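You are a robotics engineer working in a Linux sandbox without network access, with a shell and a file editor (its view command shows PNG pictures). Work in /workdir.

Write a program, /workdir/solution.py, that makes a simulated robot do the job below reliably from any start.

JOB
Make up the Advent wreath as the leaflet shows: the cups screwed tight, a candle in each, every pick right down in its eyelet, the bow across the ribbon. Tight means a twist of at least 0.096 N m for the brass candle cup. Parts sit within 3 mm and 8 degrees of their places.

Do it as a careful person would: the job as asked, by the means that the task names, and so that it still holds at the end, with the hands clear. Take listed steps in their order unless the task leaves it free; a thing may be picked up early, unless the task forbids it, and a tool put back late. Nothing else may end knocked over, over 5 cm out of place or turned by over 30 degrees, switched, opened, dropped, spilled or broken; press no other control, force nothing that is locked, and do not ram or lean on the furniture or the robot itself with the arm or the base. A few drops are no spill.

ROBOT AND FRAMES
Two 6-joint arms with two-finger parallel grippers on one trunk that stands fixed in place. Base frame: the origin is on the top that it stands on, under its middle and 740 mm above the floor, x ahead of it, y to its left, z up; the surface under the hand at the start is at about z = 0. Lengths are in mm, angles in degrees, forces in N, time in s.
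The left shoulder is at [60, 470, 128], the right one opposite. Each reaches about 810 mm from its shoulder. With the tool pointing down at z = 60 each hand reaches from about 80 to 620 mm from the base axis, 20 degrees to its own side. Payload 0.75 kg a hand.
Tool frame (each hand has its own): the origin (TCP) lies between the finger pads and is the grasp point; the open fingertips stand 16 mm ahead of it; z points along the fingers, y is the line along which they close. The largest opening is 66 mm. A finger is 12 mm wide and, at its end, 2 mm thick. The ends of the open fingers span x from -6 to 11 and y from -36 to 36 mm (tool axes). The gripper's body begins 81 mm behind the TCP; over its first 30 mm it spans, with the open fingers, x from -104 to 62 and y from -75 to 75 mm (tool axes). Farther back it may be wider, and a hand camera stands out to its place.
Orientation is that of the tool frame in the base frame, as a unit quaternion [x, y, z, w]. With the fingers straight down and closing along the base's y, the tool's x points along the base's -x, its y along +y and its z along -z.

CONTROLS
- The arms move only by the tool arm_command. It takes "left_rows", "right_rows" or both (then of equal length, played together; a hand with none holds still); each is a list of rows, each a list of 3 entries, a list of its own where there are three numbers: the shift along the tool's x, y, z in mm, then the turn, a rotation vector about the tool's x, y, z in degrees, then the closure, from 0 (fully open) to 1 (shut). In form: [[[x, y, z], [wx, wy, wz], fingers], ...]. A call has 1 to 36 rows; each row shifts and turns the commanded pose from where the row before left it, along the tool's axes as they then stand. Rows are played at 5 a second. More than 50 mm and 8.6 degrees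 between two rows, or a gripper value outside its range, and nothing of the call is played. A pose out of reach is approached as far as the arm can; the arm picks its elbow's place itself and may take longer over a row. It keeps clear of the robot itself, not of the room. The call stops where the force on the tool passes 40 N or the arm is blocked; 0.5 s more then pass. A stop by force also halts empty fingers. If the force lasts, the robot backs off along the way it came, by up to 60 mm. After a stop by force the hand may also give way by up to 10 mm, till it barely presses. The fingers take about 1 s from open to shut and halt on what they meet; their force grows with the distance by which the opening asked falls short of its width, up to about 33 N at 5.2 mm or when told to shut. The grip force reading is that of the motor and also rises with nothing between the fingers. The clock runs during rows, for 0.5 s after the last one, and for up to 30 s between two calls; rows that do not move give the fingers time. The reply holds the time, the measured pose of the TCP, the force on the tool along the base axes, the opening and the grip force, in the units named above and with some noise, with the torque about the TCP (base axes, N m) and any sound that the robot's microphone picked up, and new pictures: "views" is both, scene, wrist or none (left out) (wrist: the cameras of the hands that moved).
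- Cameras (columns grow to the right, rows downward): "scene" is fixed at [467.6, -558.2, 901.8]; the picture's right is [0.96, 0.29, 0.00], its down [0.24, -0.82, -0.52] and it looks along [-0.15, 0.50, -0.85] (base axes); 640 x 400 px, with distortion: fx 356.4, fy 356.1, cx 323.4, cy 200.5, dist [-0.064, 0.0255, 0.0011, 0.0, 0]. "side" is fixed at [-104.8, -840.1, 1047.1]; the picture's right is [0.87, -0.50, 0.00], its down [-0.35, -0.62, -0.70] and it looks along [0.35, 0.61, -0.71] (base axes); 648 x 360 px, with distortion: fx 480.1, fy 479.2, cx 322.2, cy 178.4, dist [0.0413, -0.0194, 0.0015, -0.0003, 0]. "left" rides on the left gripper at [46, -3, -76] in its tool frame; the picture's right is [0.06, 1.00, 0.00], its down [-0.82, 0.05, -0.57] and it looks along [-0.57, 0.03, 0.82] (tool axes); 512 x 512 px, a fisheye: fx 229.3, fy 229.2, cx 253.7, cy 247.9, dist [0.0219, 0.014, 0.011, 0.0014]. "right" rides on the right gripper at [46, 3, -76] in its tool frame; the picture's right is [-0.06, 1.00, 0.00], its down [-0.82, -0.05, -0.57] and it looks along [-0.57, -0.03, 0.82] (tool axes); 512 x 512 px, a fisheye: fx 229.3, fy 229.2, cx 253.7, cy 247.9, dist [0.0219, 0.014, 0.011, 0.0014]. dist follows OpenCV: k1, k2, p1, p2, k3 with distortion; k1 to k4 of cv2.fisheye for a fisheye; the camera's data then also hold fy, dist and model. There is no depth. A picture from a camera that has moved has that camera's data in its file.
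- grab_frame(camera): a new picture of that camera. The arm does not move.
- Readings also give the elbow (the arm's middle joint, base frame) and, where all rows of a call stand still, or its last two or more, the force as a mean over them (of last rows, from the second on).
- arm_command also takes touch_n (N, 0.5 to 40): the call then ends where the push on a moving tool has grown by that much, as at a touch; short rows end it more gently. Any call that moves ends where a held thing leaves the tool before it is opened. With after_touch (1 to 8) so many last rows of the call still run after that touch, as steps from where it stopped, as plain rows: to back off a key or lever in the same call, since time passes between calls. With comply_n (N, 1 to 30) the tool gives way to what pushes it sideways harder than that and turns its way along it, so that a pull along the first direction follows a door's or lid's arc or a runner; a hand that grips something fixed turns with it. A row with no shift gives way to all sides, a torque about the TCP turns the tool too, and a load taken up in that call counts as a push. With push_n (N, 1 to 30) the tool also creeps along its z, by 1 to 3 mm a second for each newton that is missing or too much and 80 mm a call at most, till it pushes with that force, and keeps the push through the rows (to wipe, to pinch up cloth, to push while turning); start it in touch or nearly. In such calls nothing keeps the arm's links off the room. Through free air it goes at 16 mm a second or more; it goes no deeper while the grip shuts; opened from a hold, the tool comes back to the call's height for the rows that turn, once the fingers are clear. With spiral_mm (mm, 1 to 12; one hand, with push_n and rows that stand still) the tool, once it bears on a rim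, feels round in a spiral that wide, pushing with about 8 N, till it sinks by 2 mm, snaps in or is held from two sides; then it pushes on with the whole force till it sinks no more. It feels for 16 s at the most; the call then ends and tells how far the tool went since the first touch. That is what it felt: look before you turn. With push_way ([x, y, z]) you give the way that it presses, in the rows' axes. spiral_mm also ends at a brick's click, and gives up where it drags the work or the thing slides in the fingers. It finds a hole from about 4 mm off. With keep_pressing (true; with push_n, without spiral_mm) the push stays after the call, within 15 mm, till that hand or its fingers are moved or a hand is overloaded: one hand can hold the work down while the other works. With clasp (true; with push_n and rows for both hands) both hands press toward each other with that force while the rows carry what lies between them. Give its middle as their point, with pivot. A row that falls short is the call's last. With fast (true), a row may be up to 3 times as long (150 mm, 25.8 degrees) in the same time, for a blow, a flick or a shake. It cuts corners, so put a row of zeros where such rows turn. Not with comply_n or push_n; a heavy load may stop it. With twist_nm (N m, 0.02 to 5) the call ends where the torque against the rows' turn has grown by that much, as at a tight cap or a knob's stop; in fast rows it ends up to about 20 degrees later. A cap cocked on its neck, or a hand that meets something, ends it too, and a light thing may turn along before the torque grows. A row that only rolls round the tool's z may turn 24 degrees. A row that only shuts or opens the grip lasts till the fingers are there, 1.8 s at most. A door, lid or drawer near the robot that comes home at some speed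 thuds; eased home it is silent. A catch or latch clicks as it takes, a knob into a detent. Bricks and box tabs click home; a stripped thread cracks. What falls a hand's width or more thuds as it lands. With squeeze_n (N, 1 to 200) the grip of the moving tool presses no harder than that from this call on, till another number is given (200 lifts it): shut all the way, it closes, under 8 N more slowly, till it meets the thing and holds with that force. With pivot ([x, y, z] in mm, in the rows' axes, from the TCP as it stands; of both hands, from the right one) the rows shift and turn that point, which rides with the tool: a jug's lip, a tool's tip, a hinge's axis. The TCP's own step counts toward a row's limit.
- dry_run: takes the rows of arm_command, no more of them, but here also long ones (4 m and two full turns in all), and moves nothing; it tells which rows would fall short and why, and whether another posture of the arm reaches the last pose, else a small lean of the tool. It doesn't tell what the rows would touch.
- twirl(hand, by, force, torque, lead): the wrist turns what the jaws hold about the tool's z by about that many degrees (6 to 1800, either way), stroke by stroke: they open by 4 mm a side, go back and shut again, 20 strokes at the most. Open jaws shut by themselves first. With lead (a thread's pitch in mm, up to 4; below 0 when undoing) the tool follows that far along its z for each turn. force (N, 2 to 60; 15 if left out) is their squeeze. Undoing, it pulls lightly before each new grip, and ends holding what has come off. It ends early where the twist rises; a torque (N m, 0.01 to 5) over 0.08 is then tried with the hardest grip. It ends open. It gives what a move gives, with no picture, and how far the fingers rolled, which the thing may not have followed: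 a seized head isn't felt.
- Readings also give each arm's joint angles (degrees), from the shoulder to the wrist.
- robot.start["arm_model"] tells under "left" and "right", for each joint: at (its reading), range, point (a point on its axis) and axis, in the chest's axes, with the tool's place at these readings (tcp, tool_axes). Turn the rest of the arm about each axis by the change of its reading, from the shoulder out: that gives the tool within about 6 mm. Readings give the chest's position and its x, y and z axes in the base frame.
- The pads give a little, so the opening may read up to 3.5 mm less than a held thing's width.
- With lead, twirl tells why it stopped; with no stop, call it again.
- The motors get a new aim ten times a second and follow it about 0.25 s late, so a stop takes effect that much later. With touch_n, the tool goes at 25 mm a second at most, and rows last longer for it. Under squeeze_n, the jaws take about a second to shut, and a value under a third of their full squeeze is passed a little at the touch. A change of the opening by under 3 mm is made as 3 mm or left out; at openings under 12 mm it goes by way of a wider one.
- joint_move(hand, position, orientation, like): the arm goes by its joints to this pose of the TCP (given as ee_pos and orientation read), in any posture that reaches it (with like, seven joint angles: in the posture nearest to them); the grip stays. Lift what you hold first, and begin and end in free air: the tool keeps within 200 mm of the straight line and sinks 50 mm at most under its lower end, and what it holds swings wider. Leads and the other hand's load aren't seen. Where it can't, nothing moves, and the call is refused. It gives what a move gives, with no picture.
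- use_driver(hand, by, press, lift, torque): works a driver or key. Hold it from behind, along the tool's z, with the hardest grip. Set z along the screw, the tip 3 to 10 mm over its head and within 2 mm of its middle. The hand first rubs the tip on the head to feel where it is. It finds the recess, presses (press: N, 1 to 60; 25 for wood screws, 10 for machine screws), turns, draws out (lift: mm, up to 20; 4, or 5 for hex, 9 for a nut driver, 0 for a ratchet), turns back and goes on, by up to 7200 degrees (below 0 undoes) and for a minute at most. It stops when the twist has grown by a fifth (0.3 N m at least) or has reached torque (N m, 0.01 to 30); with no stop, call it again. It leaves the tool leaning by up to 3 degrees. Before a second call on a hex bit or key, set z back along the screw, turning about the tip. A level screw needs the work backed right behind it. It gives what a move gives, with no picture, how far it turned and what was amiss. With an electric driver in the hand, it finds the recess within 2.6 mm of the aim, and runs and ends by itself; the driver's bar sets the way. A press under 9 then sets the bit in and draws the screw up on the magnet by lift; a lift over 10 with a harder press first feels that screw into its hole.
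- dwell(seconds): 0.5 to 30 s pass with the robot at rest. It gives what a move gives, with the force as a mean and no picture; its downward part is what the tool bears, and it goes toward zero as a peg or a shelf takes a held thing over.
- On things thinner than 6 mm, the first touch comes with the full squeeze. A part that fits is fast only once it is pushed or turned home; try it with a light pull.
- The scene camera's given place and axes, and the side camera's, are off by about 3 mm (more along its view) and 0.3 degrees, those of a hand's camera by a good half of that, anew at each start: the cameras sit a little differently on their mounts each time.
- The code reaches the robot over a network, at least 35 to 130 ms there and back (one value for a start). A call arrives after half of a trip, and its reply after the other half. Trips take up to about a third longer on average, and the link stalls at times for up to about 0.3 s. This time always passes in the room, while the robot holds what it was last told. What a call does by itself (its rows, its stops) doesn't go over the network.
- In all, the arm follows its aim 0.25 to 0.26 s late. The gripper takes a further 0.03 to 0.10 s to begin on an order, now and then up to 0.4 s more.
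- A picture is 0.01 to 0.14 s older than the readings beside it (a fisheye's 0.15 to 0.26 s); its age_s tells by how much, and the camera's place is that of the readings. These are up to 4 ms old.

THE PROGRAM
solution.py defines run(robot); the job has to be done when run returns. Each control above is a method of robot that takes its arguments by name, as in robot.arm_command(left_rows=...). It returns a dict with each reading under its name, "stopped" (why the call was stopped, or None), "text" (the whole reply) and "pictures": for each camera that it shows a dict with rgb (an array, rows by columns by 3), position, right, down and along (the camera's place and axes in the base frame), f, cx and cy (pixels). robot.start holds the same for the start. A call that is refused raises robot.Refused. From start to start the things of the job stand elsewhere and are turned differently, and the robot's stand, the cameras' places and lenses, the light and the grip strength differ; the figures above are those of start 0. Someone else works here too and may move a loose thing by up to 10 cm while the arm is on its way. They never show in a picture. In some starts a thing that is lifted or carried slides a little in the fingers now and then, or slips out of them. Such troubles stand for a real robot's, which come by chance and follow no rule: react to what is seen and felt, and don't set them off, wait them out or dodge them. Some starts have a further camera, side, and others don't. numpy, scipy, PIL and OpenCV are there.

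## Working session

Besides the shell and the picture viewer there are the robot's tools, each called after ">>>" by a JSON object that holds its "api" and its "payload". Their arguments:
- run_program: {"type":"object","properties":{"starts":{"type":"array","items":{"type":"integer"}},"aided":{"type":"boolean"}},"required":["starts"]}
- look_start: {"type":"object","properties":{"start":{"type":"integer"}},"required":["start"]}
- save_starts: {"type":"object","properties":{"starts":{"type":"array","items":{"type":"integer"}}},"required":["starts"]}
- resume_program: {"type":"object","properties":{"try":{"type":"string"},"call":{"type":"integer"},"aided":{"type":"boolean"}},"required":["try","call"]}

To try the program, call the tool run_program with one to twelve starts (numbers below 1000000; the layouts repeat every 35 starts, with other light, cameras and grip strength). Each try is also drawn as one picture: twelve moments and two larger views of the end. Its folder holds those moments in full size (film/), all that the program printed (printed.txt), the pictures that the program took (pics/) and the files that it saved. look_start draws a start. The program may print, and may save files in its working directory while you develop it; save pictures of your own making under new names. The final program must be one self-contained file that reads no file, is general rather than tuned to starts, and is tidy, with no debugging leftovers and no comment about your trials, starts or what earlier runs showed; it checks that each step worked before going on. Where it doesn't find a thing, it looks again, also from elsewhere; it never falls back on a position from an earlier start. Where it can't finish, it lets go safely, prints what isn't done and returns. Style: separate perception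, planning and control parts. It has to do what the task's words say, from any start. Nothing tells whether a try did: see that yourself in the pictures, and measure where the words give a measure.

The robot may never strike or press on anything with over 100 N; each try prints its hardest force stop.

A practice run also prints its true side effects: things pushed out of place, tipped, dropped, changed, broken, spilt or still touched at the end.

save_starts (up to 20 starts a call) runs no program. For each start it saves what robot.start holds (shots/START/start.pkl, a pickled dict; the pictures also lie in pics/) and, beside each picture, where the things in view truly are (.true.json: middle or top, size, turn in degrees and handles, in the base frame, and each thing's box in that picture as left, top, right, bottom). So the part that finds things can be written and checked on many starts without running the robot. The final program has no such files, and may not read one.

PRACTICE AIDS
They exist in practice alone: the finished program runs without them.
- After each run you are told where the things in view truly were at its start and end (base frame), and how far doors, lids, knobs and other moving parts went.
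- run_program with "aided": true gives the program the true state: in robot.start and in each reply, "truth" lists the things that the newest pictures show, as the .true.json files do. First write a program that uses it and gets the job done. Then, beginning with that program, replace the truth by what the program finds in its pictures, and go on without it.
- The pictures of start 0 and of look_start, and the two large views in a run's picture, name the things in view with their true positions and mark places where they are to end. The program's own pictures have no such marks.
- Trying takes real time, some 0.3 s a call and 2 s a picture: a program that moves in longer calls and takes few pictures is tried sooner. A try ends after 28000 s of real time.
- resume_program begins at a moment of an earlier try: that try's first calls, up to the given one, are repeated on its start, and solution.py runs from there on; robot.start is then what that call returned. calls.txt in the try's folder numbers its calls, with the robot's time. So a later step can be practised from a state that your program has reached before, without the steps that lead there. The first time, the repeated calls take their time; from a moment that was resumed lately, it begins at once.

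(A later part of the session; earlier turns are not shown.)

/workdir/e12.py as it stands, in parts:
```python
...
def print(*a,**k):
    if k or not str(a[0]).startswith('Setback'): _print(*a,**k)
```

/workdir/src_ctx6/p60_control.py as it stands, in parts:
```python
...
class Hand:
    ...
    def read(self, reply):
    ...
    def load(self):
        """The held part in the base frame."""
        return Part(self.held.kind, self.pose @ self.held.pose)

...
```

```bash
cd /workdir && cat src/p20_model.py src/p50_plan.py
```

```text
# ======================================================================================
# What the leaflet and the parts look like
# ======================================================================================

MAT_Z = 12.0
RACK_Z = 32.0
RING_Z = 45.0
RING_RADIUS = 95.0
# Bearings from the ribbon: four discs with a stud each, then seven eyelets.
SEAT_ANGLES = np.array([45, 135, 225, 315, 0, 75, 105, 165, 195, 255, 285]) * DEG
STUDS = (0, 1, 2, 3)
RIBBON_EYELET = 4


def seat_points(ring):
    """The seats' middles for a ring given as x, y and the ribbon's bearing."""
    angles = SEAT_ANGLES + ring[2]
    return np.column_stack([ring[0] + RING_RADIUS * np.cos(angles), ring[1] + RING_RADIUS * np.sin(angles),
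                            np.full(len(angles), RING_Z)])


def lathe(*profile):
    """Corners of a round body, from pairs of radius and height."""
    return np.array([radius * level(k * np.pi / 12) + z * UP for radius, z in profile for k in range(24)])


def box(x, y, z):
    return np.array(list(itertools.product(x, y, z)), float)


def bow_loops():
    """The strips of the bow's two loops."""
    course = [(5, 3.5, 25.5), (17, 8, 21), (26, 11.5, 18.5), (32, 12.7, 21), (34, 13, 27)]
    course += [(x, y, 54 - z) for x, y, z in course[-2::-1]]
    return [np.array([(side * x, edge * y, z) for x, y, z in pair for edge in (1, -1)], float)
            for pair in itertools.pairwise(course) for side in (1, -1)]


class Kind:
    """A kind of part as convex pieces. Its origin is the middle of its body, its z axis points up."""

    def __init__(self, name, colour, middle, body, stem=(), trim=(), round_body=True):
        self.name, self.colour, self.round = name, colour, round_body
        self.tip = np.array([0.0, 0.0, -middle])
        pieces = [*body, *trim, *stem]
        paints = [(255, 0)] * len(body) + [(0, 0)] * len(trim) + [(0, 255)] * len(stem)
        self.corners = np.concatenate(pieces) + self.tip
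        ends = np.cumsum([0] + [len(piece) for piece in pieces])
        self.pieces = [(slice(a, b), paint) for (a, b), paint in zip(itertools.pairwise(ends), paints)]
        self.has_stem = len(stem) > 0
        self.spins = [0.0] if round_body else np.arange(6) * np.pi / 6
        self.size = float(np.linalg.norm(self.corners, axis=1).max())


STEM = [lathe((2.4, 0), (3, 1), (3, 19))]
BALL = lathe(*[(15.05 * np.sin(a), 36 - 15.05 * np.cos(a)) for a in np.arange(0.5, 12) * np.pi / 12])
CAP = lathe((5.5, 18), (5.5, 22))
CUP = Kind("cup", "gold", 16, [lathe((12, 0), (12, 2.5), (7, 3.5)), lathe((7, 3), (7, 8)), lathe((8, 8), (21, 12), (21, 13.3)),
                               lathe((12.7, 11), (12.7, 30)), lathe((12.7, 29), (14, 31), (14, 32))])
CONE = Kind("pine cone", "brown", 38, [lathe((6, 18), (13, 25), (15, 33), (14, 42), (9.5, 53), (3, 61))], STEM)
GOLD_BAUBLE = Kind("gold bauble", "gold", 36, [BALL, CAP], STEM)
RED_BAUBLE = Kind("red bauble", "red", 36, [BALL], STEM, trim=[CAP])
BOW = Kind("bow", "red", 27, [np.r_[box((-6, 6), (-5, 5), (18, 36)), box((-6, 6), (-7.5, 7.5), (20.5, 33.5))], *bow_loops()],
           STEM, round_body=False)
CANDLE = Kind("candle", "red", 50, [lathe(*[(11, z) for z in range(0, 89, 22)], (3, 96))])
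KINDS = [CUP, CONE, GOLD_BAUBLE, RED_BAUBLE, BOW, CANDLE]
BAUBLES = (GOLD_BAUBLE, RED_BAUBLE)
# The leaflet's steps in their order, with the seats that each fills.
STEPS = {CUP: STUDS, CONE: (6, 9), GOLD_BAUBLE: (7, 8), RED_BAUBLE: (5, 10), BOW: (RIBBON_EYELET,), CANDLE: STUDS}
# The height of a seat's rim, and how far the tip sinks below it.
SEAT_RIM = {CUP: 51.0, CONE: 44.0, GOLD_BAUBLE: 44.0, RED_BAUBLE: 44.0, BOW: 44.0, CANDLE: 76.0}
SEAT_DEPTH = {CUP: 7.0, CONE: 18.0, GOLD_BAUBLE: 18.0, RED_BAUBLE: 18.0, BOW: 18.0, CANDLE: 20.0}

# A finger and its foot as convex bodies in the tool frame, with y counted from half the opening.
FINGER = [np.array([(8.2, 0, 16), (8.2, 2.4, 16), (-2, 0, 16), (-24, 6, -58), (22, 19, -42)]),
          np.array([(27, 5, -47), (28, 27, -47), (30, 28, -64), (24, 32, -70), (-24, 6, -58), (-24, 30, -75)])]

# ======================================================================================
# Planning: room to move
# ======================================================================================

DOWN = np.diag([-1.0, 1.0, -1.0])

# The hand as balls of x, y, z and radius in the tool frame; a finger's y counts from half the opening.
FINGER_BALLS = np.array([(x, y, z, radius) for z, y, radius, xs in (
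    (14, 1.5, 2, (-3.5, 1, 6)), (7, 2.5, 2.5, (-5, 1, 8)), (-2, 4, 3.5, (-7, 1, 9.5)), (-14, 6.5, 5, (-10, 0, 11)),
    (-28, 10, 7.5, (-13, 0, 13)), (-43, 14, 10, (-15, 0, 15)), (-58, 18, 14, (-14, 16))) for x in xs])
BODY_BALLS = np.array([(x, y, z, 21) for x in (-16, 16) for y in (-62, -31, 0, 31, 62) for z in (-88, -108)]
                      + [(48, 0, -82, 18), (42, 0, -108, 20), (-84, 0, -108, 27), (-50, 0, -125, 25),
                         (0, 0, -140, 38), (0, 0, -175, 38)], float)


def part_balls(part):
    corners = place(part.pose, part.kind.corners[::len(part.kind.corners) // 40])
    return np.column_stack([corners, np.zeros(len(corners))])


def hand_balls(opening, part=None):
    """The hand with what it holds (a part in the tool frame), as balls; the fingers come first."""
    finger = FINGER_BALLS + (0, opening / 2, 0, 0)
    return np.concatenate([finger, finger * (1, -1, 1, 1), BODY_BALLS] + ([part_balls(part)] if part else []))


def moved_balls(pose, balls):
    return np.column_stack([place(pose, balls[:, :3]), balls[:, 3]])


def arm_balls(kin, q, balls):
    """The hand's balls and the arm's links in the base frame."""
    tool, _, joints = kin.chain(q)
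    links = np.r_[np.linspace(joints[1], joints[2], 5)[3:], np.linspace(joints[2], joints[4], 7)[1:]]
    return np.r_[moved_balls(tool, balls), np.column_stack([links, np.full(len(links), 40)])]


def gap_between(first, second):
    return float((cdist(first[:, :3], second[:, :3]) - first[:, 3:] - second[:, 3]).min())


class Room:
    """Height map of what the hands must keep clear of."""

    CELL = 3.0
    CELLS = 240
    MIDDLE = np.array([330.0, 0.0])
    REACHES = np.array([0, 3, 6, 9, 12, 18, 27, 39, 54, 69])

    def __init__(self, ring, shoulders):
        steps = np.arange(-self.CELLS, self.CELLS + 1) * self.CELL
        self.x, self.y = np.meshgrid(self.MIDDLE[0] + steps, self.MIDDLE[1] + steps, indexing="ij")
        # The leaflet leans back behind the mat, square to the ring as it was laid out.
        ahead = level(wrap(4 * ring[2]) / 4)
        beyond = (self.x - ring[0]) * ahead[0] + (self.y - ring[1]) * ahead[1] - 145
        aside = (self.y - ring[1]) * ahead[0] - (self.x - ring[0]) * ahead[1]
        self.fixed = np.where((np.abs(aside) < 220) & (beyond > 0), np.minimum(10 + 1.85 * beyond, 290), 0)
        self.fixed[(self.x > 720) | (np.hypot(self.x, self.y) < 55)] = 900
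        for shoulder in shoulders:
            self.fixed[np.hypot(self.x - shoulder[0], self.y - shoulder[1]) < 105] = 110
        self.ground = np.full(self.x.shape, MAT_Z)
        self.heights = self.layers = None

    def cells(self, points):
        return tuple(np.clip(np.round((points[..., :2] - self.MIDDLE) / self.CELL).astype(int) + self.CELLS, 0, 2 * self.CELLS).T)

    def map_ground(self, views):
        """Take the bare table, the mat and the wooden racks from these views."""
        for surface, z, height in (("mat", MAT_Z, MAT_Z), ("table", 0, 0), ("wood", RACK_Z, RACK_Z)):
            both = [view.from_above(np.dstack([view.evidence(surface), view.seen]), self.MIDDLE, self.CELLS, self.CELL, z) for view in views]
            evidence, seen = np.moveaxis(sum(both), -1, 0)
            sure = np.uint8((evidence > 0.1 * seen) & (seen > 1.5))
            sure = cv2.morphologyEx(cv2.morphologyEx(sure, cv2.MORPH_OPEN, np.ones((3, 3))), cv2.MORPH_CLOSE, np.ones((13, 13)))
            self.ground[sure > 0] = height

    def furnish(self, ring, parts):
        """Work out the heights with the ring and these parts in the room."""
        heights = np.maximum(self.fixed, self.ground)
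        off_crest = np.abs(np.hypot(self.x - ring[0], self.y - ring[1]) - RING_RADIUS)
        heights = np.float32(np.maximum(heights, np.where(off_crest < 35, RING_Z - 2 - 0.012 * off_crest ** 2, 0)))
        for part in parts:
            corners = place(part.pose, part.kind.corners)
            for piece, _ in part.kind.pieces:
                cover = cv2.fillConvexPoly(np.zeros_like(heights), cv2.convexHull(np.column_stack(self.cells(corners[piece])[::-1]).astype(np.int32)), 1)
                heights = np.maximum(heights, cover * np.float32(corners[piece][:, 2].max()))
        layers = [heights]
        for step in np.diff(self.REACHES):
            layers.append(cv2.dilate(layers[-1], disc(step / self.CELL)))
        self.heights, self.layers = heights, np.dstack(layers)

    def gaps(self, balls):
        """Each ball's distance from the things in the room."""
        above = balls[:, 2:3] - self.layers[self.cells(balls)]
        return np.minimum(above, self.REACHES + 1.5).max(1) - balls[:, 3]


# ======================================================================================
# Planning: grasps
# ======================================================================================

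class Grasp:
    """A way to hold a kind of part: the tool's pose in the part's frame."""

    def __init__(self, height, width, reach, lean, spin, cost, passing):
        rotation = turn(UP * spin) @ turn(-Y * lean) @ DOWN
        self.tool = frame(UP * height - rotation[:, 2] * reach, rotation)
        self.width, self.cost, self.passing = width, cost, passing
        self.family = (height, lean)
        self.opening = min(width + 18, 66)


def grasp_set(kind, height, width, reach, leans, spins=24, passing=False):
    """Grasps at that height above the tip. A lean above zero lets the camera see the tip; each has its cost."""
    return [Grasp(height + kind.tip[2], width, reach, lean * DEG, k * 2 * np.pi / spins, cost, passing)
            for lean, cost in leans.items() for k in range(spins)]


def head_grasps(kind, height):
    leans = {25: 0.5, 33: 0, 42: 0.3, 52: 1.2, 62: 3, 72: 4, 15: 3, 90: 8}
    others = {0: 4, -30: 6, -60: 5, -90: 4, 115: 5, -115: 5}
    return grasp_set(kind, height, 30, 7, leans) + grasp_set(kind, height, 30, 7, others, passing=True)


def stem_grasps(kind):
    leans = {sign * lean: cost for lean, cost in ((90, 2), (105, 1), (120, 0.5), (140, 0.5), (160, 1)) for sign in (1, -1)}
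    head = part_balls(Part(kind, np.eye(4)))
    head = head[head[:, 2] > kind.tip[2] + 17]
    return [grasp for grasp in grasp_set(kind, 7, 6, 10, {**leans, 180: 1}, passing=True)
            if kind.round or gap_between(moved_balls(grasp.tool, hand_balls(grasp.opening)), head) > 0]


GRASPS = {
    CUP: grasp_set(CUP, 27, 28, 7, {0: 0.6, 12: 0.2, 24: 0, 35: 0.3, 45: 0.8, 55: 1.5, 65: 3, -20: 2, -40: 4, 78: 5, -78: 6})
    + grasp_set(CUP, 12, 42, 8, {100: 8, -100: 8, 130: 8, -130: 8, 160: 8, -160: 8}, passing=True),
    CONE: head_grasps(CONE, 35) + stem_grasps(CONE),
    GOLD_BAUBLE: head_grasps(GOLD_BAUBLE, 36) + stem_grasps(GOLD_BAUBLE),
    RED_BAUBLE: head_grasps(RED_BAUBLE, 36) + stem_grasps(RED_BAUBLE),
    BOW: grasp_set(BOW, 28, 15, 9, {0: 0, 10: 0, -10: 0.3, 20: 0.6, -20: 1.2, 30: 3, -30: 4}, spins=2) + stem_grasps(BOW),
    CANDLE: grasp_set(CANDLE, 72, 22, 3, {15: 1, 30: 0.2, 45: 0, 60: 0.2, 75: 0.8, 90: 2, 0: 2, -30: 4})
    + grasp_set(CANDLE, 74, 22, 8, {55: 2.5, 70: 2.5, 90: 3})
    + grasp_set(CANDLE, 22, 22, 8, {90: 2, 115: 1, 140: 1, -115: 1, -140: 1}, passing=True),
}
# For each lean, grasps all round a cup, clockwise.
SCREW_GRASPS = [grasp_set(CUP, 27, 28, 7, {lean: cost}, spins=36)[::-1]
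                for lean, cost in ((0, 0), (10, 1.4), (18, 1.6), (26, 1.8), (34, 2.1), (42, 2.6))]
SCREW_OPENING = 46


def next_touch(misses, ray):
    """Offset from a seat's rim at which to feel for it next, given the offsets of the touches that missed it.

    The camera judges distance along its ray worst; how high the misses stopped tells about that error.
    """
    steps = np.arange(-8, 8.1, 0.25)
    grid = np.stack(np.meshgrid(steps, steps, [0.0], indexing="ij"), -1)[:, :, 0]
    along = level(bearing(ray))
    height = np.clip(np.median([miss[2] for miss in misses] or [0.0]), -4, 4)
    off = grid + 0.7 * height * along * min(np.tan(between(ray, -UP)), 1.3)
    chance = (1 + ((off @ along / 1.5) ** 2 + (off @ cross(UP, along) / 0.9) ** 2) / 3) ** -2.5
    for miss in misses:
        chance *= 1 - 0.97 * np.exp(-(np.linalg.norm((grid - miss)[..., :2], axis=2) / 1.3) ** 4)
    return grid.reshape(-1, 3)[blur(chance, 2.5).argmax()]


# ======================================================================================
# Planning: postures and routes
# ======================================================================================

class Planner:
    """Finds postures and routes for one arm that keep clear of the room and of the other arm."""

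    def __init__(self, room, hand, other):
        self.room, self.hand, self.kin, self.balls = room, hand, hand.kin, hand.balls
        self.other = arm_balls(other.kin, other.q, other.balls)
        self.prospects = {}

    def clearance(self, q):
        balls = arm_balls(self.kin, q, self.balls)
        return min(float(self.room.gaps(balls).min()), gap_between(balls, self.other))

    def strain(self, q):
        """How awkward a posture is."""
        bent = (q[3] / (55 * DEG)) ** 2 + (q[5] / (110 * DEG)) ** 2
        return bent + 2 * max(0.0, 1 - self.kin.margin(q) / (15 * DEG)) + 1.5 * (q[4] < 0)

    def judge(self, poses, balls, least=0.0):
        """Cost of going through these tool poses, with the first posture; the cost is infinite if one fails."""
        first, q, strain, gap = None, None, 0.0, np.inf
        for pose in poses:
            last, q = q, self.kin.solve(pose, q)
            if q is None or self.kin.margin(q) < 0 or last is not None and np.abs(q - last).max() > 40 * DEG:
                return np.inf, None
            first = q if first is None else first
            gaps = self.room.gaps(arm_balls(self.kin, q, balls))
            gap = min(gap, gaps.min() + 5, gaps[2 * len(FINGER_BALLS):].min())
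            if gaps.min() < least:
                return np.inf, None
            strain = max(strain, self.strain(q))
        return strain + 3 * max(0.0, 1 - gap / 10), first

    def seating(self, held, seat, facing):
        """The best pose of the held part with its tip at the seat's rim, and its cost."""
        kind, best = held.kind, (np.inf, None)
        balls = hand_balls(GRASPS[kind][0].width + 10)
        for spin in np.arange(24) * np.pi / 12 if kind.round else (facing, facing + np.pi):
            pose = frame(seat - kind.tip, turn(UP * spin))
            tool = pose @ inverse(held.pose)
            cost, _ = self.judge([shifted(tool, UP * lift) for lift in (-SEAT_DEPTH[kind], 25)], balls, least=-1.5)
            best = min(best, (cost, pose), key=lambda option: option[0])
        return best

    def picking(self, part, grasp):
        """Cost of taking the part with that grasp."""
        tool = part.pose @ grasp.tool
        if tool[2, 2] > -0.3:
            return np.inf
        poses = [tool, backed(tool, 20), backed(tool, 45), shifted(tool, 35 * UP)]
        return self.judge(poses, hand_balls(grasp.opening), least=-1.5)[0]

    def prospect(self, kind, grasp, seat, facing):
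        """Cost of what follows on a grasp: seating the part, or else passing it to the other hand."""
        if grasp.family not in self.prospects:
            cost = 15 if grasp.passing else self.seating(Part(kind, inverse(grasp.tool)), seat, facing)[0]
            self.prospects[grasp.family] = min(cost, 25)
        return self.prospects[grasp.family]

    def best_grasp(self, part, seat, facing):
        """The cost of the cheapest grasp of a loose part, and that grasp."""
        best = (np.inf, None)
        for grasp in sorted(GRASPS[part.kind], key=lambda grasp: grasp.cost):
            cost = grasp.cost + self.prospect(part.kind, grasp, seat, facing) if grasp.cost < best[0] else np.inf
            if cost < best[0]:
                best = min(best, (cost + self.picking(part, grasp), grasp), key=lambda option: option[0])
        return best

    def taking_over(self, giver, seat, facing):
        """A grasp of the part that the giver's hand holds, and the posture in which that hand offers it."""
        held, options = giver.hand.held, []
        in_the_way = np.r_[hand_balls(giver.hand.opening), hand_balls(giver.hand.opening + 14)]
        for grasp in GRASPS[held.kind]:
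            tool = held.pose @ grasp.tool
            gap = min(gap_between(moved_balls(backed(tool, back), hand_balls(grasp.opening)), in_the_way) for back in (0, 25))
            if gap > 2.5:
                options.append((grasp.cost + self.prospect(held.kind, grasp, seat, facing) + 4 * max(0.0, 1 - gap / 10), grasp))
        best = (np.inf, None, None)
        for cost, grasp in sorted(options, key=lambda option: option[0])[:40]:
            if cost + 2 < best[0]:
                strain, posture = self._meeting(giver, held.pose @ grasp.tool, hand_balls(grasp.opening))
                best = min(best, (cost + strain, grasp, posture), key=lambda option: option[0])
        return best[1:]

    def _meeting(self, giver, relative, balls):
        """Cost and the giver's posture for the best place where this tool has that pose in the giver's tool frame."""
        across = unit(self.kin.shoulder - giver.kin.shoulder)
        pair = axes(UP - relative[:3, 2], UP + relative[:3, 2] + 0.01 * X)
        best, loaded = (np.inf, None), giver.balls
        for x, z, roll, slope, yaw in itertools.product((190, 290), (130, 200, 270), (0, 40, -40, 90, -90, 180), (0, 30, -30), (0, 30, -30)):
            rotation = turn(UP * yaw * DEG) @ turn(X * slope * DEG) @ turn(Y * roll * DEG) @ axes(across, -UP) @ pair.T
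            offer = frame((x, 0, z), rotation)
            cost, posture = giver.judge([offer, backed(offer, 45)], loaded, least=20)
            if cost < best[0]:
                cost += z / 150 + self.judge([backed(offer @ relative, 45), offer @ relative], balls, least=20)[0]
                best = min(best, (cost, posture), key=lambda option: option[0])
        return best

    def strokes(self, cup):
        """The merit of the best run of grasps that follow a cup clockwise, and these grasps."""
        best, balls = (-np.inf, None), hand_balls(SCREW_OPENING)
        for grasps in SCREW_GRASPS:
            postures = [self.judge([cup.pose @ grasp.tool], balls, least=3)[1] for grasp in grasps]
            run, last = [], None
            for grasp, q in 2 * list(zip(grasps, postures)):
                if q is None or max(abs(q[5]) / 155, abs(q[3]) / 70) > DEG or self.kin.solve(backed(cup.pose @ grasp.tool, 40)) is None:
                    run = []
                    continue
                run, last = run + [grasp] if run and np.abs(q - last).max() < 40 * DEG else [grasp], q
                if len(run) > 3:
                    best = max(best, (len(run) / (1 + grasp.cost), run), key=lambda option: option[0])
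        return best

    def free_spot(self):
        """A tool pose in which the held part rests on bare ground, upright if it can be."""
        held, pose = self.hand.held, self.hand.pose
        steps, balls = np.arange(-240, 241, 30), hand_balls(self.hand.opening + 16, held)
        spots = [pose[:3, 3] * (1, 1, 0) + (x, y, 0) for x, y in sorted(itertools.product(steps, steps), key=norm)]
        for spot in spots:
            ground, around = self.room.layers[self.room.cells(spot)][[0, -2]]
            down = axes(-UP, self.kin.shoulder - spot)
            for rotation in (swing(down @ held.pose[:3, 2], UP) @ down, down) * int(ground == around <= MAT_Z):
                lowest = place(frame(spot, rotation) @ held.pose, held.kind.corners)[:, 2].min()
                tool = frame(spot + UP * (ground - lowest), rotation)
                if self.judge([shifted(tool, 30 * UP), tool], balls, least=-3)[0] < np.inf:
                    return tool
        raise Trouble(f"there is no room to put the {held.kind.name} down")

    def viewpoints(self, target, count, seen_from=()):
        """Postures that show the target from directions as far apart as can be."""
        options, mount, balls = [], self.kin.mount(), np.r_[self.balls, hand_balls(20)]
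        outward = level(bearing(target - self.kin.shoulder))
        for azimuth, slope, distance, nod, lean in itertools.product(range(0, 360, 30), (25, 50), (140, 180, 230), (0, 25), (0, 25)):
            way = level(azimuth * DEG) * np.sin(slope * DEG) - UP * np.cos(slope * DEG)
            rotation = turn(cross(outward, UP) * lean * DEG) @ turn(UP * azimuth * DEG) @ turn(-Y * nod * DEG) @ DOWN
            ray = way @ rotation @ mount[:3, :3]
            if abs(ray[0]) > 0.12 and ray[1] > -0.35 or not -0.7 < ray[1] < 0.35:
                continue
            cost, q = self.judge([frame(target - way * distance - rotation @ mount[:3, 3], rotation)], balls, least=18)
            if q is not None:
                line = np.column_stack([target - way * np.arange(24, distance, 8)[:, None], np.zeros(len(np.arange(24, distance, 8)))])
                options.append((0.3 * cost + distance / 100 + 2 * (self.room.gaps(line).min() < 10), way, q))
        chosen, ways = [], list(seen_from)
        while options and len(chosen) < count:
            _, way, q = min(options, key=lambda option: option[0] - 3 * min([between(option[1], w) for w in ways] + [1.2]))
            chosen.append(q)
            ways.append(way)
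        return chosen

    def plain_background(self, tool):
        """A posture near that tool pose in which the held part is seen against the bare ground."""
        held, steps = self.hand.held, np.arange(-180, 181, 30)
        eye, tip, middle = place(tool, [self.kin.mount()[:3, 3], held.tip, held.middle])
        shifts = [np.array([x, y, z]) for x in steps for y in steps for z in (25, 50)]
        for shift in sorted(shifts, key=norm):
            rays = [point + shift + unit(point - eye) * np.arange(0, length, 10)[:, None] for point, length in ((tip, 300), (middle, 150))]
            behind = np.concatenate(rays)
            behind = behind[behind[:, 2] > MAT_Z + 8]
            if np.all(self.room.layers[self.room.cells(behind)][:, 5] < behind[:, 2]):
                _, q = self.judge([shifted(tool, shift)], self.balls, least=14)
                if q is not None:
                    return q
        return self.hand.q

    def lookouts(self, tool, view, points):
        """Postures near that tool pose from which the points are seen past the fingers and the load of that view."""
        steps = np.arange(-60, 61, 10)
        shifts = sorted((np.array([x, y, z]) for x in steps for y in steps for z in (22, 36, 54)), key=norm)
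        while shifts:
            shift = shifts.pop(0)
            if view.sample(view.seen, view.project(points, shifted(tool, shift) @ self.kin.mount())[None]).min() > 0.5:
                _, q = self.judge([shifted(tool, shift)], self.balls, least=10)
                if q is not None:
                    yield q
                    shifts = [other for other in shifts if norm(other - shift) > 25]

    def _passable(self, start, end, margin):
        """Whether the way between two postures is clear by the margin; near each end it need be no wider than there."""
        ends = [(self.kin.forward(q)[:3, 3], self.clearance(q) - 2) for q in (start, end)]
        count = int(np.abs((end - start) * (1, 1, 1, 0.5, 0.5, 0.4)).max() / DEG) + 2
        for share in sorted(np.linspace(0, 1, count), key=lambda share: abs(share - 0.5)):
            q = start + (end - start) * share
            gap = self.clearance(q)
            if gap < margin and all(gap < least + 0.2 * max(norm(self.kin.forward(q)[:3, 3] - point) - 15, 0) for point, least in ends):
                return False
        return True

    def _raised(self, q):
        """Postures that are drawn back and up from this one."""
        pose = self.kin.forward(q)
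        inward = level(bearing(self.kin.shoulder - pose[:3, 3]))
        shifts = [-45 * pose[:3, 2], 50 * UP, 60 * UP + 50 * inward, 110 * UP, 120 * UP + 90 * inward, 170 * UP + 150 * inward]
        raised = [self.kin.solve(shifted(pose, shift), q) for shift in shifts]
        return [other for other in raised if other is not None and self.clearance(other) > 12]

    def route(self, goal):
        """Postures to pass on the shortest free way to the goal, the goal included."""
        nodes = np.array([self.hand.q, goal, self.hand.rest_posture, *self._raised(self.hand.q), *self._raised(goal)])
        lengths = cdist(nodes, nodes, "cityblock", w=(6, 5, 4, 1.5, 2, 0.8)) + 0.3
        for margin in (14, 7):
            ways, reached = [(0.0, 0.0, [0])], set()
            while ways:
                _, length, way = heapq.heappop(ways)
                if way[-1] in reached or len(way) > 1 and not self._passable(*nodes[way[-2:]], margin):
                    continue
                if way[-1] == 1:
                    return nodes[way[1:]]
                reached.add(way[-1])
                for node, step in enumerate(lengths[way[-1]]):
                    heapq.heappush(ways, (length + step + lengths[node, 1], length + step, way + [node]))
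        raise Trouble(f"the {self.hand.name} arm finds no free way")
```

```bash
cd /workdir && cat > lg.sh <<'E'
# lg.sh run first last [exclude-regex]
awk -v a=$2 -v b=$3 '$1+0>=a && $1+0<=b' runs/$1/dev.txt | grep -vE "${4:-down}" | sed -E 's/  +/ /g; s/\[ /[/g; s/brass candle //' | cut -c1-${5:-175}
E
sh lg.sh 022_start8 380 432; echo; sh lg.sh 022_start0 165 204; echo; sh lg.sh 022_start14 195 230
```

```text
383 688 cup cup [402.9 -77. 63.2] T0 q0.95
383 688 TRUE cup [401.0, -75.0, 62.0] yaw -23.0 tilt 0 [46.0, 78.0] [([341.0, -3.0, 32.0], -94.0)]
385 691 at [-0.1 -0.9 -2.3]
386 692 closed r [401.1 -78.2 78.3] F [-0.6 -0.9 1.9] op 27.1 20.8 
402 714 twist 180:0.05 200:0.08 220:0.05 240:0.03 260:0.03 280:0.03 300:0.07 [3.3 4.4 -0.9] 27.1
407 730 cup cup [401.3 -79.4 62.4] T0 q0.96
407 730 TRUE cup [399.0, -78.0, 61.0] yaw 38.0 tilt 0 [45.0, 77.0] [([341.0, -5.0, 32.0], -95.0)]
409 733 at [0.6 -0.5 -1.6]
410 735 closed r [402.1 -79.5 78.4] F [0.3 0.4 3.6] op 27.1 20.8 
429 756 TROUBLE the right arm stopped: stopped in row 3 (right hand): the held thing left the tool; the commanded pose is now the measured one

172 325 twist 180:0.07 200:0.07 220:0.06 240:0.05 260:0.08 280:0.07 300:0.06 [3.4 2.7 0.2] 27.2
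177 342 cup cup [304.2 -136.1 62.2] T0 q0.94
177 342 TRUE cup [304.0, -132.0, 61.0] yaw 67.0 tilt 0 [45.0, 77.0] [([376.0, -68.0, 32.0], -92.0)]
179 344 at [1.2 -1.2 0.1]
180 346 closed r [304.9 -137. 79.4] F [0.8 -0.1 1.5] op 27.2 22.2 
203 370 TROUBLE the right arm stopped: stopped in row 4 (right hand): the held thing left the tool; the commanded pose is now the measured one

198 348 twist 180:0.03 200:0.10 220:0.06 240:0.08 260:0.06 280:0.09 300:0.09 [2.1 -4. 1.2] 27.3
203 364 cup cup [278.5 61.6 60.8] T0 q0.92
203 364 TRUE cup [279.0, 61.0, 61.0] yaw -170.0 tilt 0 [45.0, 77.0] [([348.0, -7.0, 32.0], -178.0)]
205 367 at [-1.2 0.8 -0.6]
206 368 closed l [278.9 61.6 78.3] F [0.1 -0.9 4.3] op 27.3 20.1 
229 393 TROUBLE the left arm stopped: stopped in row 3 (left hand): the held thing left the tool; the commanded pose is now the measured one
```

```bash
cd /workdir && cat > tw.py <<'E'
import sys,dev,numpy as np
from scipy.spatial.transform import Rotation as R
L=dev.load(sys.argv[1]); a,b=int(sys.argv[2]),int(sys.argv[3])
for n,name,kw,e in L[a:b+1]:
    h='left' if 'left_rows' in kw else 'right'
    z=R.from_quat(e[h+'_orientation']).apply([0,0,1])
    print(n,len(kw.get(h+'_rows',[])),'q6 %.0f'%e[h+'_joint angles'][6],'tw %.2f'%(z@e[h+'_ft_torque']),e[h+'_ft_torque'],e[h+'_force'],e[h+'_ee_pos'],e[h+'_opening'],e[h+'_grasp_force'])
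E
python tw.py 022_start8 410 429; echo; python tw.py 022_start0 186 203;  echo; python tw.py 022_start14 212 229
```

```text
410 3 q6 -151 tw -0.02 [0.09, -0.09, 0.02] [-0.6, -1.1, 3.7] [399.5, -80.3, 79.3] 27.1 20.8
411 2 q6 -151 tw -0.02 [0.0, 0.02, 0.02] [-0.4, -0.4, 4.5] [399.5, -80.3, 79.3] 27.1 20.8
412 4 q6 -131 tw -0.07 [0.16, -0.07, 0.06] [-2.5, -3.3, 1.5] [399.6, -80.6, 79.3] 27.1 20.8
413 4 q6 -111 tw -0.06 [-0.07, 0.1, 0.06] [-1.3, -1.8, 3.1] [399.7, -80.8, 79.2] 27.1 21.0
414 4 q6 -91 tw -0.05 [0.08, -0.06, 0.05] [-1.5, -1.9, 1.5] [399.8, -80.7, 78.9] 27.1 20.5
415 4 q6 -72 tw -0.04 [-0.05, -0.05, 0.04] [-3.5, -3.4, 0.4] [399.7, -80.8, 78.9] 27.1 21.5
416 4 q6 -51 tw -0.07 [0.05, 0.08, 0.07] [-3.3, -2.3, 1.0] [399.5, -80.8, 78.9] 27.1 21.1
417 4 q6 -31 tw -0.06 [0.07, 0.0, 0.06] [-2.2, -2.1, 0.4] [399.3, -80.7, 78.8] 27.1 21.3
418 4 q6 -11 tw -0.04 [-0.03, 0.08, 0.04] [3.6, 5.2, 0.1] [398.9, -80.9, 79.0] 27.1 21.1
419 4 q6 8 tw -0.11 [-0.08, 0.01, 0.11] [2.3, 2.4, -0.6] [398.6, -80.6, 78.9] 27.1 20.9
420 1 q6 13 tw -0.11 [-0.16, -0.06, 0.11] [2.6, 3.8, 1.0] [398.5, -80.6, 78.9] 27.1 21.4
421 1 q6 19 tw -0.12 [-0.01, 0.08, 0.12] [2.4, 4.3, 0.2] [398.5, -80.5, 78.9] 27.1 21.0
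422 1 q6 23 tw -0.19 [-0.06, -0.01, 0.19] [2.0, 2.8, -0.4] [398.4, -80.4, 78.9] 27.1 21.0
423 1 q6 28 tw -0.16 [0.03, 0.0, 0.16] [2.0, 2.9, -0.4] [398.2, -80.2, 78.7] 27.1 20.6
424 1 q6 34 tw -0.22 [0.04, -0.01, 0.22] [1.8, 1.8, 0.2] [397.7, -80.2, 78.7] 27.1 21.0
425 1 q6 38 tw -0.20 [0.02, 0.0, 0.2] [0.9, 1.0, 0.8] [397.3, -80.3, 78.9] 27.1 20.7
426 1 q6 43 tw -0.15 [0.08, -0.04, 0.15] [0.1, 1.6, 0.2] [396.2, -80.0, 78.8] 26.9 20.6
427 1 q6 49 tw -0.04 [-0.09, 0.05, 0.04] [0.3, 1.8, -0.2] [395.3, -79.4, 78.9] 26.7 20.7
428 4 q6 69 tw -0.07 [0.02, -0.03, 0.07] [0.1, 1.5, -0.8] [393.7, -77.1, 78.6] 24.6 20.8
429 4 q6 81 tw 0.05 [-0.03, 0.03, -0.05] [0.4, 0.3, 0.7] [393.2, -75.6, 79.6] 0.0 16.6

186 4 q6 -53 tw -0.09 [0.02, -0.11, 0.09] [-0.6, -3.2, 0.8] [302.3, -129.8, 78.3] 27.2 22.6
187 4 q6 -33 tw -0.07 [-0.09, -0.07, 0.07] [-1.1, -0.7, -1.0] [302.4, -129.7, 78.3] 27.2 22.7
188 4 q6 -13 tw -0.06 [-0.09, -0.15, 0.06] [-0.9, -1.0, -0.7] [302.3, -129.7, 78.2] 27.2 22.8
189 4 q6 7 tw -0.14 [0.13, -0.04, 0.14] [-2.0, -0.9, 0.7] [302.0, -129.7, 78.2] 27.2 23.1
190 1 q6 12 tw -0.12 [-0.09, -0.05, 0.12] [0.3, -1.6, 1.0] [302.0, -129.6, 78.2] 27.2 22.3
191 1 q6 17 tw -0.19 [0.12, -0.06, 0.19] [-1.9, -1.3, 0.2] [302.0, -129.6, 78.2] 27.2 22.9
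192 1 q6 22 tw -0.21 [0.12, -0.06, 0.21] [-1.9, -0.9, -0.5] [302.0, -129.5, 78.2] 27.2 23.2
193 1 q6 27 tw -0.15 [-0.09, 0.07, 0.15] [-1.3, -0.2, -2.5] [302.5, -128.7, 78.0] 27.2 22.3
194 1 q6 32 tw -0.25 [0.01, -0.06, 0.25] [-0.6, -0.5, -1.3] [303.4, -127.6, 78.2] 27.2 22.2
195 1 q6 37 tw -0.20 [0.04, -0.08, 0.2] [2.8, 3.7, 1.7] [302.6, -127.8, 78.1] 27.2 22.6
196 1 q6 42 tw -0.25 [-0.04, 0.0, 0.25] [1.5, 1.7, 3.7] [301.5, -128.2, 78.1] 27.2 23.1
197 1 q6 47 tw -0.19 [0.07, -0.03, 0.19] [1.4, 4.1, 1.7] [300.4, -128.1, 78.0] 27.2 22.4
198 1 q6 52 tw -0.22 [0.03, 0.0, 0.22] [-2.3, 1.5, 3.6] [299.3, -127.9, 78.1] 26.9 21.7
199 1 q6 57 tw -0.15 [0.02, -0.03, 0.15] [-2.3, 2.9, 2.0] [298.5, -127.5, 78.1] 26.6 20.8
200 1 q6 62 tw -0.24 [0.05, -0.01, 0.24] [-0.3, 3.8, 2.9] [297.3, -127.3, 77.8] 26.6 20.4
201 1 q6 67 tw -0.17 [0.03, -0.02, 0.17] [-2.9, 1.8, 1.9] [296.9, -127.2, 77.8] 25.9 19.0
202 1 q6 72 tw -0.06 [0.06, -0.06, 0.06] [-1.6, 2.5, 1.7] [297.6, -127.1, 77.8] 25.3 24.1
203 4 q6 92 tw 0.02 [-0.02, 0.01, -0.02] [1.3, 0.5, 0.3] [297.3, -126.6, 77.9] 0.0 0.0

212 4 q6 53 tw -0.08 [-0.05, 0.07, 0.08] [-1.0, -0.3, -2.9] [279.5, 62.8, 78.4] 27.3 19.7
213 4 q6 33 tw -0.06 [0.19, -0.02, 0.05] [-0.3, -0.7, -2.3] [279.6, 62.7, 78.4] 27.3 19.9
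214 4 q6 13 tw -0.06 [-0.07, -0.02, 0.06] [-2.7, 2.9, 0.8] [279.7, 62.3, 78.3] 27.3 19.7
215 4 q6 -7 tw -0.12 [0.12, -0.01, 0.12] [-2.2, 2.9, 3.1] [279.8, 62.3, 78.2] 27.3 20.1
216 1 q6 -12 tw -0.16 [0.0, -0.02, 0.16] [-4.0, 4.6, 2.1] [279.8, 62.3, 78.1] 27.3 20.0
217 1 q6 -17 tw -0.15 [0.0, 0.0, 0.15] [-2.7, 3.2, 1.2] [279.8, 62.2, 78.1] 27.3 19.6
218 1 q6 -22 tw -0.15 [0.08, 0.04, 0.15] [-3.1, 3.6, -0.3] [279.9, 61.9, 78.1] 27.0 19.9
219 1 q6 -26 tw -0.17 [-0.01, 0.02, 0.17] [-2.4, 1.9, 0.5] [279.8, 61.5, 78.1] 27.0 19.6
220 1 q6 -32 tw -0.20 [-0.03, -0.04, 0.2] [-2.0, 3.0, 2.2] [279.8, 61.5, 78.0] 27.0 19.9
221 1 q6 -36 tw -0.26 [0.01, -0.02, 0.26] [-2.2, 3.9, 1.3] [279.9, 61.6, 78.0] 27.0 20.0
222 1 q6 -41 tw -0.21 [0.0, -0.13, 0.21] [-2.3, 3.5, 2.3] [280.6, 62.0, 77.8] 27.0 20.2
223 1 q6 -46 tw -0.27 [-0.06, -0.04, 0.27] [-3.4, 4.0, 2.3] [281.1, 62.6, 77.8] 27.3 20.1
224 1 q6 -51 tw -0.22 [0.07, -0.09, 0.22] [-1.6, 3.9, 3.7] [282.0, 63.2, 77.9] 27.3 19.9
225 1 q6 -57 tw -0.21 [-0.04, -0.12, 0.21] [-1.7, 5.9, 4.8] [283.0, 63.9, 77.7] 27.0 20.1
226 1 q6 -62 tw -0.08 [-0.01, -0.03, 0.08] [-0.4, 3.8, 0.8] [283.8, 63.8, 77.9] 26.7 19.8
227 4 q6 -82 tw -0.13 [-0.05, 0.02, 0.13] [1.5, 2.1, 0.7] [286.7, 64.4, 77.7] 24.6 19.7
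228 1 q6 -86 tw -0.07 [0.02, 0.02, 0.07] [1.2, 1.0, 2.1] [287.2, 64.8, 78.1] 15.6 20.4
229 4 q6 -98 tw 0.05 [0.02, 0.02, -0.05] [1.2, -1.3, 1.3] [287.7, 63.3, 78.4] 0.0 12.0
```

```bash
cd /workdir && cat > tw2.py <<'E'
import sys,dev,numpy as np,re,glob,pickle
from scipy.spatial.transform import Rotation as R
out=[]
for d in sorted(glob.glob('runs/%s_*'%sys.argv[1])):
    lines=open(d+'/dev.txt').read().split('\n'); L=None
    seq=None
    for l in lines:
        if ' screw ' in l: seq=[]; head=l.split(None,2)[2]
        if seq is None: continue
        m=re.match(r'(\d+) \d+ +TRUE brass candle cup \[.*?, .*?, (.*?)\] yaw (\S+) .*\], (\S+)\)\]',l)
        if m: seq.append((int(m[1]),float(m[2]),float(m[3])-float(m[4]),float(m[4])))
        if '=====' in l or 'TROUBLE' in l:
            if len(seq)>2:
                L=L or dev.load(d[5:])
                tot=np.cumsum([0]+[(a[2]-b[2]+20)%360-20 for a,b in zip(seq,seq[1:])])
                ok='=====' in l; k=-2 if ok else -1
                end=int(l.split()[0]); pts=[]; base=[]
                for kk in range(len(seq)+k+1):
                    q0=None
                    for n,name,kw,e in L[seq[kk][0]:(seq[kk+1][0] if kk+1<len(seq) else end)]:
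                        h='left' if 'left_rows' in kw else 'right'
                        rows=kw.get(h+'_rows')
                        if not rows or rows[0][2]<1: continue
                        Rm=R.from_quat(e[h+'_orientation']); y=np.degrees(np.arctan2(*Rm.apply([0,1,0])[1::-1]))
                        if q0 is None: q0=y; a=tot[kk]
                        da=(q0-y+180)%360-180; a+=da; q0=y
                        if da>2: pts.append((a,e[h+'_ft_torque'][2],-Rm.apply([0,0,1])@e[h+'_ft_torque'],e[h+'_opening']))
                pts=np.array(pts); out.append((d,head,pts))
                b=np.median(pts[pts[:,0]<900,2]) if (pts[:,0]<900).any() else 0
                print(d[14:],head[6:],'z',seq[0][1],'tot',tot[-1] if ok else 'X','ring',seq[-1][3]-seq[0][3],'base %.3f'%b,' '.join('%.0f'%(100*(p[2]-b)) for p in pts[-9:]),'@%.0f'%pts[-1,0])
            seq=None
pickle.dump(out,open('/tmp/tw.pkl','wb'))
E
python tw2.py 022
```

```text
0 right lean 0 span 300 z 63.0 tot X ring 2.0 base 0.052 20 15 20 14 17 10 19 12 1 @1126
0 right lean 0 span 300 z 63.0 tot 1081.0 ring -2.0 base 0.049 1 -1 -0 1 1 17 13 17 16 @1095
0 right lean 10 span 150 z 63.0 tot 1074.0 ring -3.0 base 0.027 -0 6 4 1 2 4 0 16 16 @1074
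1 right lean 0 span 300 z 63.0 tot 1094.0 ring -1.0 base 0.047 -0 -2 1 2 11 10 14 18 22 @1096
1 left lean 18 span 160 z 63.0 tot 1089.0 ring 1.0 base -0.007 -1 -1 -3 -1 -5 11 17 20 19 @1094
1 left lean 0 span 300 z 63.0 tot 1081.0 ring -1.0 base 0.053 -1 2 -2 1 2 14 14 24 25 @1092
1 right lean 0 span 300 z 63.0 tot 1080.0 ring 0.0 base 0.049 1 2 1 0 2 7 4 17 17 @1087
12 right lean 0 span 300 z 63.0 tot 1081.0 ring 0.0 base 0.048 -1 -3 -2 7 10 9 14 18 19 @1083
12 right lean 0 span 300 z 63.0 tot 1079.0 ring -1.0 base 0.048 1 -0 3 -0 2 -0 4 20 18 @1083
12 right lean 26 span 130 z 63.0 tot 1094.0 ring -4.0 base -0.011 3 10 18 17 17 20 13 21 23 @1123
12 left lean 0 span 300 z 63.0 tot 1079.0 ring 0.0 base 0.050 -1 1 -1 -2 11 16 11 23 20 @1097
14 left lean 0 span 300 z 63.0 tot X ring 1.0 base 0.067 13 19 14 20 15 14 1 6 0 @1137
14 right lean 0 span 300 z 63.0 tot 1076.0 ring 0.0 base 0.051 -0 5 7 9 12 12 11 16 19 @1098
14 right lean 0 span 300 z 63.0 tot X ring -2.0 base 0.060 5 2 10 17 14 14 13 -1 6 @1126
16 right lean 0 span 300 z 63.0 tot 1080.0 ring 0.0 base 0.051 1 -1 1 -3 0 2 15 16 19 @1088
16 right lean 0 span 300 z 63.0 tot 1080.0 ring -2.0 base 0.049 2 5 0 -0 11 13 13 24 20 @1095
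16 left lean 0 span 300 z 63.0 tot 1103.0 ring -2.0 base 0.055 -3 -5 -2 -4 9 19 14 20 16 @1112
16 left lean 0 span 300 z 63.0 tot 1076.0 ring 0.0 base 0.058 1 -1 -1 -4 7 7 11 16 17 @1077
2 right lean 18 span 150 z 63.0 tot 1079.0 ring -4.0 base 0.017 3 3 -1 -3 8 13 16 20 24 @1086
2 left lean 0 span 300 z 63.0 tot 1080.0 ring -1.0 base 0.052 -5 -1 -4 1 2 5 14 16 18 @1086
2 right lean 0 span 300 z 63.0 tot 1080.0 ring -1.0 base 0.050 2 -0 2 3 1 -1 12 18 16 @1085
23 right lean 0 span 300 z 63.0 tot 1077.0 ring 0.0 base 0.050 1 -2 2 -2 5 -5 5 18 19 @1082
23 right lean 0 span 300 z 63.0 tot 1078.0 ring -2.0 base 0.051 2 -3 -0 2 -2 8 10 16 17 @1078
23 left lean 18 span 150 z 63.0 tot X ring 1.0 base -0.009 10 1 -0 -6 0 2 -0 6 5 @449
23 left lean 18 span 150 z 62.0 tot 629.0 ring -1.0 base 0.029 -1 -4 7 11 10 8 10 19 17 @631
23 left lean 0 span 300 z 63.0 tot 1080.0 ring 0.0 base 0.056 -1 2 -2 1 -0 4 4 18 24 @1084
3 right lean 0 span 300 z 63.0 tot 1078.0 ring 0.0 base 0.050 5 5 3 5 4 15 13 17 26 @1079
3 right lean 0 span 300 z 63.0 tot 1081.0 ring -1.0 base 0.060 -4 -3 -4 1 9 17 14 18 15 @1097
7 right lean 0 span 300 z 63.0 tot 1081.0 ring 1.0 base 0.061 -0 -4 -1 2 3 13 13 18 24 @1093
7 right lean 0 span 300 z 63.0 tot 1079.0 ring 0.0 base 0.060 -3 -2 5 8 13 17 13 20 23 @1088
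7 right lean 18 span 130 z 63.0 tot 1080.0 ring -6.0 base 0.014 -1 -3 7 6 11 18 15 27 21 @1087
7 left lean 0 span 300 z 63.0 tot 1080.0 ring -3.0 base 0.067 1 20 14 25 13 10 11 21 15 @1113
8 right lean 0 span 300 z 63.0 tot 1080.0 ring 0.0 base 0.064 -1 1 5 8 9 10 10 19 16 @1084
8 right lean 0 span 300 z 63.0 tot X ring -3.0 base 0.052 5 7 14 11 17 15 10 -2 2 @1115
8 left lean 0 span 300 z 63.0 tot 1079.0 ring -2.0 base 0.051 2 -0 -1 -1 4 5 13 19 18 @1090
8 left lean 0 span 300 z 63.0 tot 1080.0 ring 0.0 base 0.056 -3 -1 0 2 1 2 13 19 17 @1087
```

```bash
cd /workdir && python tw.py 022_start23 438 451; sh lg.sh 022_start23 420 451;  echo; sh lg.sh 022_start16 58 75; echo;  sh lg.sh 022_start8 205 222; echo; sh lg.sh 022_start3 352 368;  sh lg.sh 022_start3 410 425; echo; sh lg.sh 022_start0 495 510; echo; sh lg.sh 022_start14 668 681
```

```text
438 4 q6 41 tw 0.01 [0.17, 0.0, 0.04] [4.5, -5.7, 1.0] [433.7, 26.4, 78.1] 27.3 23.0
439 4 q6 18 tw 0.06 [0.24, -0.12, 0.01] [4.5, -5.9, -0.1] [433.3, 27.0, 77.2] 27.3 23.7
440 4 q6 -7 tw 0.01 [0.03, -0.18, 0.04] [-3.7, 3.3, 2.1] [432.9, 26.8, 77.0] 27.3 23.5
441 4 q6 -32 tw -0.01 [0.0, -0.26, 0.08] [-3.9, 4.1, 1.8] [432.4, 26.4, 77.2] 27.3 23.6
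442 4 q6 -54 tw 0.01 [-0.06, -0.14, 0.03] [-4.2, 4.3, 2.7] [432.6, 26.1, 77.7] 27.3 23.2
443 4 q6 -73 tw -0.05 [0.06, 0.02, 0.04] [-4.8, 4.2, 2.1] [433.5, 25.7, 78.2] 27.3 23.2
444 2 q6 -82 tw -0.05 [-0.07, -0.2, 0.11] [-5.5, 6.3, 1.9] [434.2, 25.2, 78.6] 27.3 23.2
445 2 q6 -82 tw 0.07 [0.12, 0.03, -0.11] [3.5, -2.2, 4.6] [434.2, 25.3, 78.4] 27.3 22.8
446 2 q6 -82 tw -0.02 [0.06, 0.01, 0.01] [-1.1, 1.3, -0.5] [433.8, 25.4, 78.7] 46.2 0.0
447 32 q6 78 tw 0.03 [-0.05, 0.0, -0.04] [-3.4, 5.1, -2.1] [433.3, 24.9, 89.7] 46.2 0.2
448 1 q6 78 tw 0.02 [-0.08, -0.03, -0.05] [-3.9, 5.1, -0.5] [433.3, 24.9, 89.7] 46.2 0.0
449 2 q6 80 tw -0.01 [-0.05, 0.0, 0.0] [3.3, -4.6, -1.1] [434.2, 25.4, 83.0] 46.2 0.0
450 3 q6 79 tw -0.02 [-0.01, -0.07, 0.0] [-2.9, 4.7, 0.1] [433.4, 26.2, 75.6] 46.2 0.0
451 3 q6 79 tw -0.07 [-0.23, -0.19, -0.02] [-3.3, 5.0, -3.2] [431.2, 24.6, 76.9] 27.1 23.0
428 738 twist 60:0.01 80:0.08 85:0.03 105:0.03 125:0.07 130:0.01 150:0.09 [-3.8 3.5 2.1] 27.1
432 750 cup cup [434.4 13.8 62.3] T0 q0.74
432 750 TRUE cup [430.0, 20.0, 62.0] yaw 63.0 tilt 0 [46.0, 78.0] [([361.0, -43.0, 32.0], -94.0)]
434 752 at [0.4 -0.7 2.6]
435 754 closed l [432.7 12.5 82. ] F [4. -5.2 0.9] op 27.3 23.3 
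444 766 twist 40:0.01 60:0.06 80:0.01 100:0.01 120:0.01 140:0.05 160:0.05 [-5.5 6.3 1.9] 27.3
448 777 cup cup [434.5 13.9 62. ] T0 q0.74
448 777 TRUE cup [430.0, 20.0, 62.0] yaw -86.0 tilt 0 [46.0, 78.0] [([361.0, -43.0, 32.0], -93.0)]
450 779 at [-0.5 1. -1.9]
451 781 TROUBLE the left arm stopped: stopped in row 1 (left hand): the held thing left the tool; the commanded pose is now the measured one

58 103 survey bow [267. -313. 45.] T166 q0.52; red [423. -209. 53.] T0 q0.82; cand [447. 280. 65.] T0 q0.82; cand [447. 340. 65.] T0 q0.84; cand [446. 160. 64.] T0 q0.78; cand
58 103 ===== cup 0
67 156 examine cup [350.8 181.3 26.5] T0 q0.90
67 156 TRUE cup [356.0, 180.0, 28.0] yaw -91.0 tilt 0 [12.0, 44.0] [([366.0, -20.0, 32.0], -91.0)]
67 156 grasp left cost 0.1 11.0 24.0
70 164 hover cup [352.4 180. 26.2] T0 q0.90
73 168 at [0.1 1.8 -0.8]
74 170 closed l [349.5 182.4 43.9] F [-1. 1.4 0.5] op 34.8 23.6 
74 170 TROUBLE the cup is not between the fingers

205 373 cup cup [271.2 -66.6 59.4] T0 q0.86
205 373 TRUE cup [269.0, -65.0, 60.0] yaw 124.0 tilt 0 [44.0, 76.0] [([342.0, -1.0, 32.0], -92.0)]
205 373 ===== cup 1
214 397 examine cup [341.1 281.2 26. ] T0 q0.86
214 397 TRUE cup [338.0, 283.0, 28.0] yaw -92.0 tilt 0 [12.0, 44.0] [([342.0, -1.0, 32.0], -92.0)]
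214 397 grasp left cost 0.4 11.0 24.0
217 407 hover cup [342.4 280.8 25.4] T1 q0.79
220 411 at [0.1 0.7 -0.5]
221 412 closed l [340.1 282.5 43.4] F [-1.5 1.3 0.1] op 35.0 21.1 
221 412 TROUBLE the cup is not between the fingers

359 633 examine cup [376.6 300.5 27.4] T68 q0.64
359 633 TRUE cup [367.0, 307.0, 28.0] yaw -84.0 tilt 0 [12.0, 44.0] [([348.0, -19.0, 32.0], -90.0)]
359 633 grasp left cost 3.7 11.0 35.0
363 647 hover cup [375.1 300.5 28.5] T67 q0.91
366 651 at [-0. 0.8 0.4]
367 652 closed l [365.6 309.8 38.2] F [-1.8 0.7 0.5] op 34.8 22.5 
367 652 TROUBLE the cup is not between the fingers
416 758 examine cup [375.7 296.5 27.6] T67 q0.67
416 758 TRUE cup [367.0, 303.0, 28.0] yaw -86.0 tilt 0 [12.0, 44.0] [([348.0, -19.0, 32.0], -90.0)]
416 758 grasp left cost 3.9 11.0 35.0
420 776 hover cup [375.5 297.3 28.2] T67 q0.93
423 780 at [0.3 0.7 -0.1]
424 781 closed l [366.1 306.4 37.3] F [-1.7 0.7 0.2] op 35.5 22.3 
424 781 TROUBLE the cup is not between the fingers

502 940 examine cup [415.5 192.7 24.6] T0 q0.90
502 940 TRUE cup [409.0, 198.0, 28.0] yaw -17.0 tilt 0 [12.0, 44.0] [([371.0, -85.0, 32.0], -102.0)]
502 940 grasp left cost 0.7 11.0 24.0
505 950 hover cup [417.4 192.3 24. ] T0 q0.74
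508 954 at [1.3 0.2 -0.5]
509 956 closed l [415.5 192.1 41.7] F [-0.2 0.1 1.4] op 40.0 22.8 
509 956 TROUBLE the cup is not between the fingers

673 1196 examine cup [251.4 334.9 23.7] T0 q0.86
673 1196 TRUE cup [251.0, 334.0, 28.0] yaw 74.0 tilt 0 [12.0, 44.0] [([368.0, -6.0, 32.0], 170.0)]
673 1196 grasp left cost 1.8 11.0 24.0
676 1205 hover cup [253.1 333.6 24.1] T0 q0.85
679 1209 at [-0.7 -0.5 -0.7]
680 1210 closed l [249.7 334.3 41.7] F [-0.2 -0.7 0.4] op 35.1 20.2 
680 1210 TROUBLE the cup is not between the fingers
```

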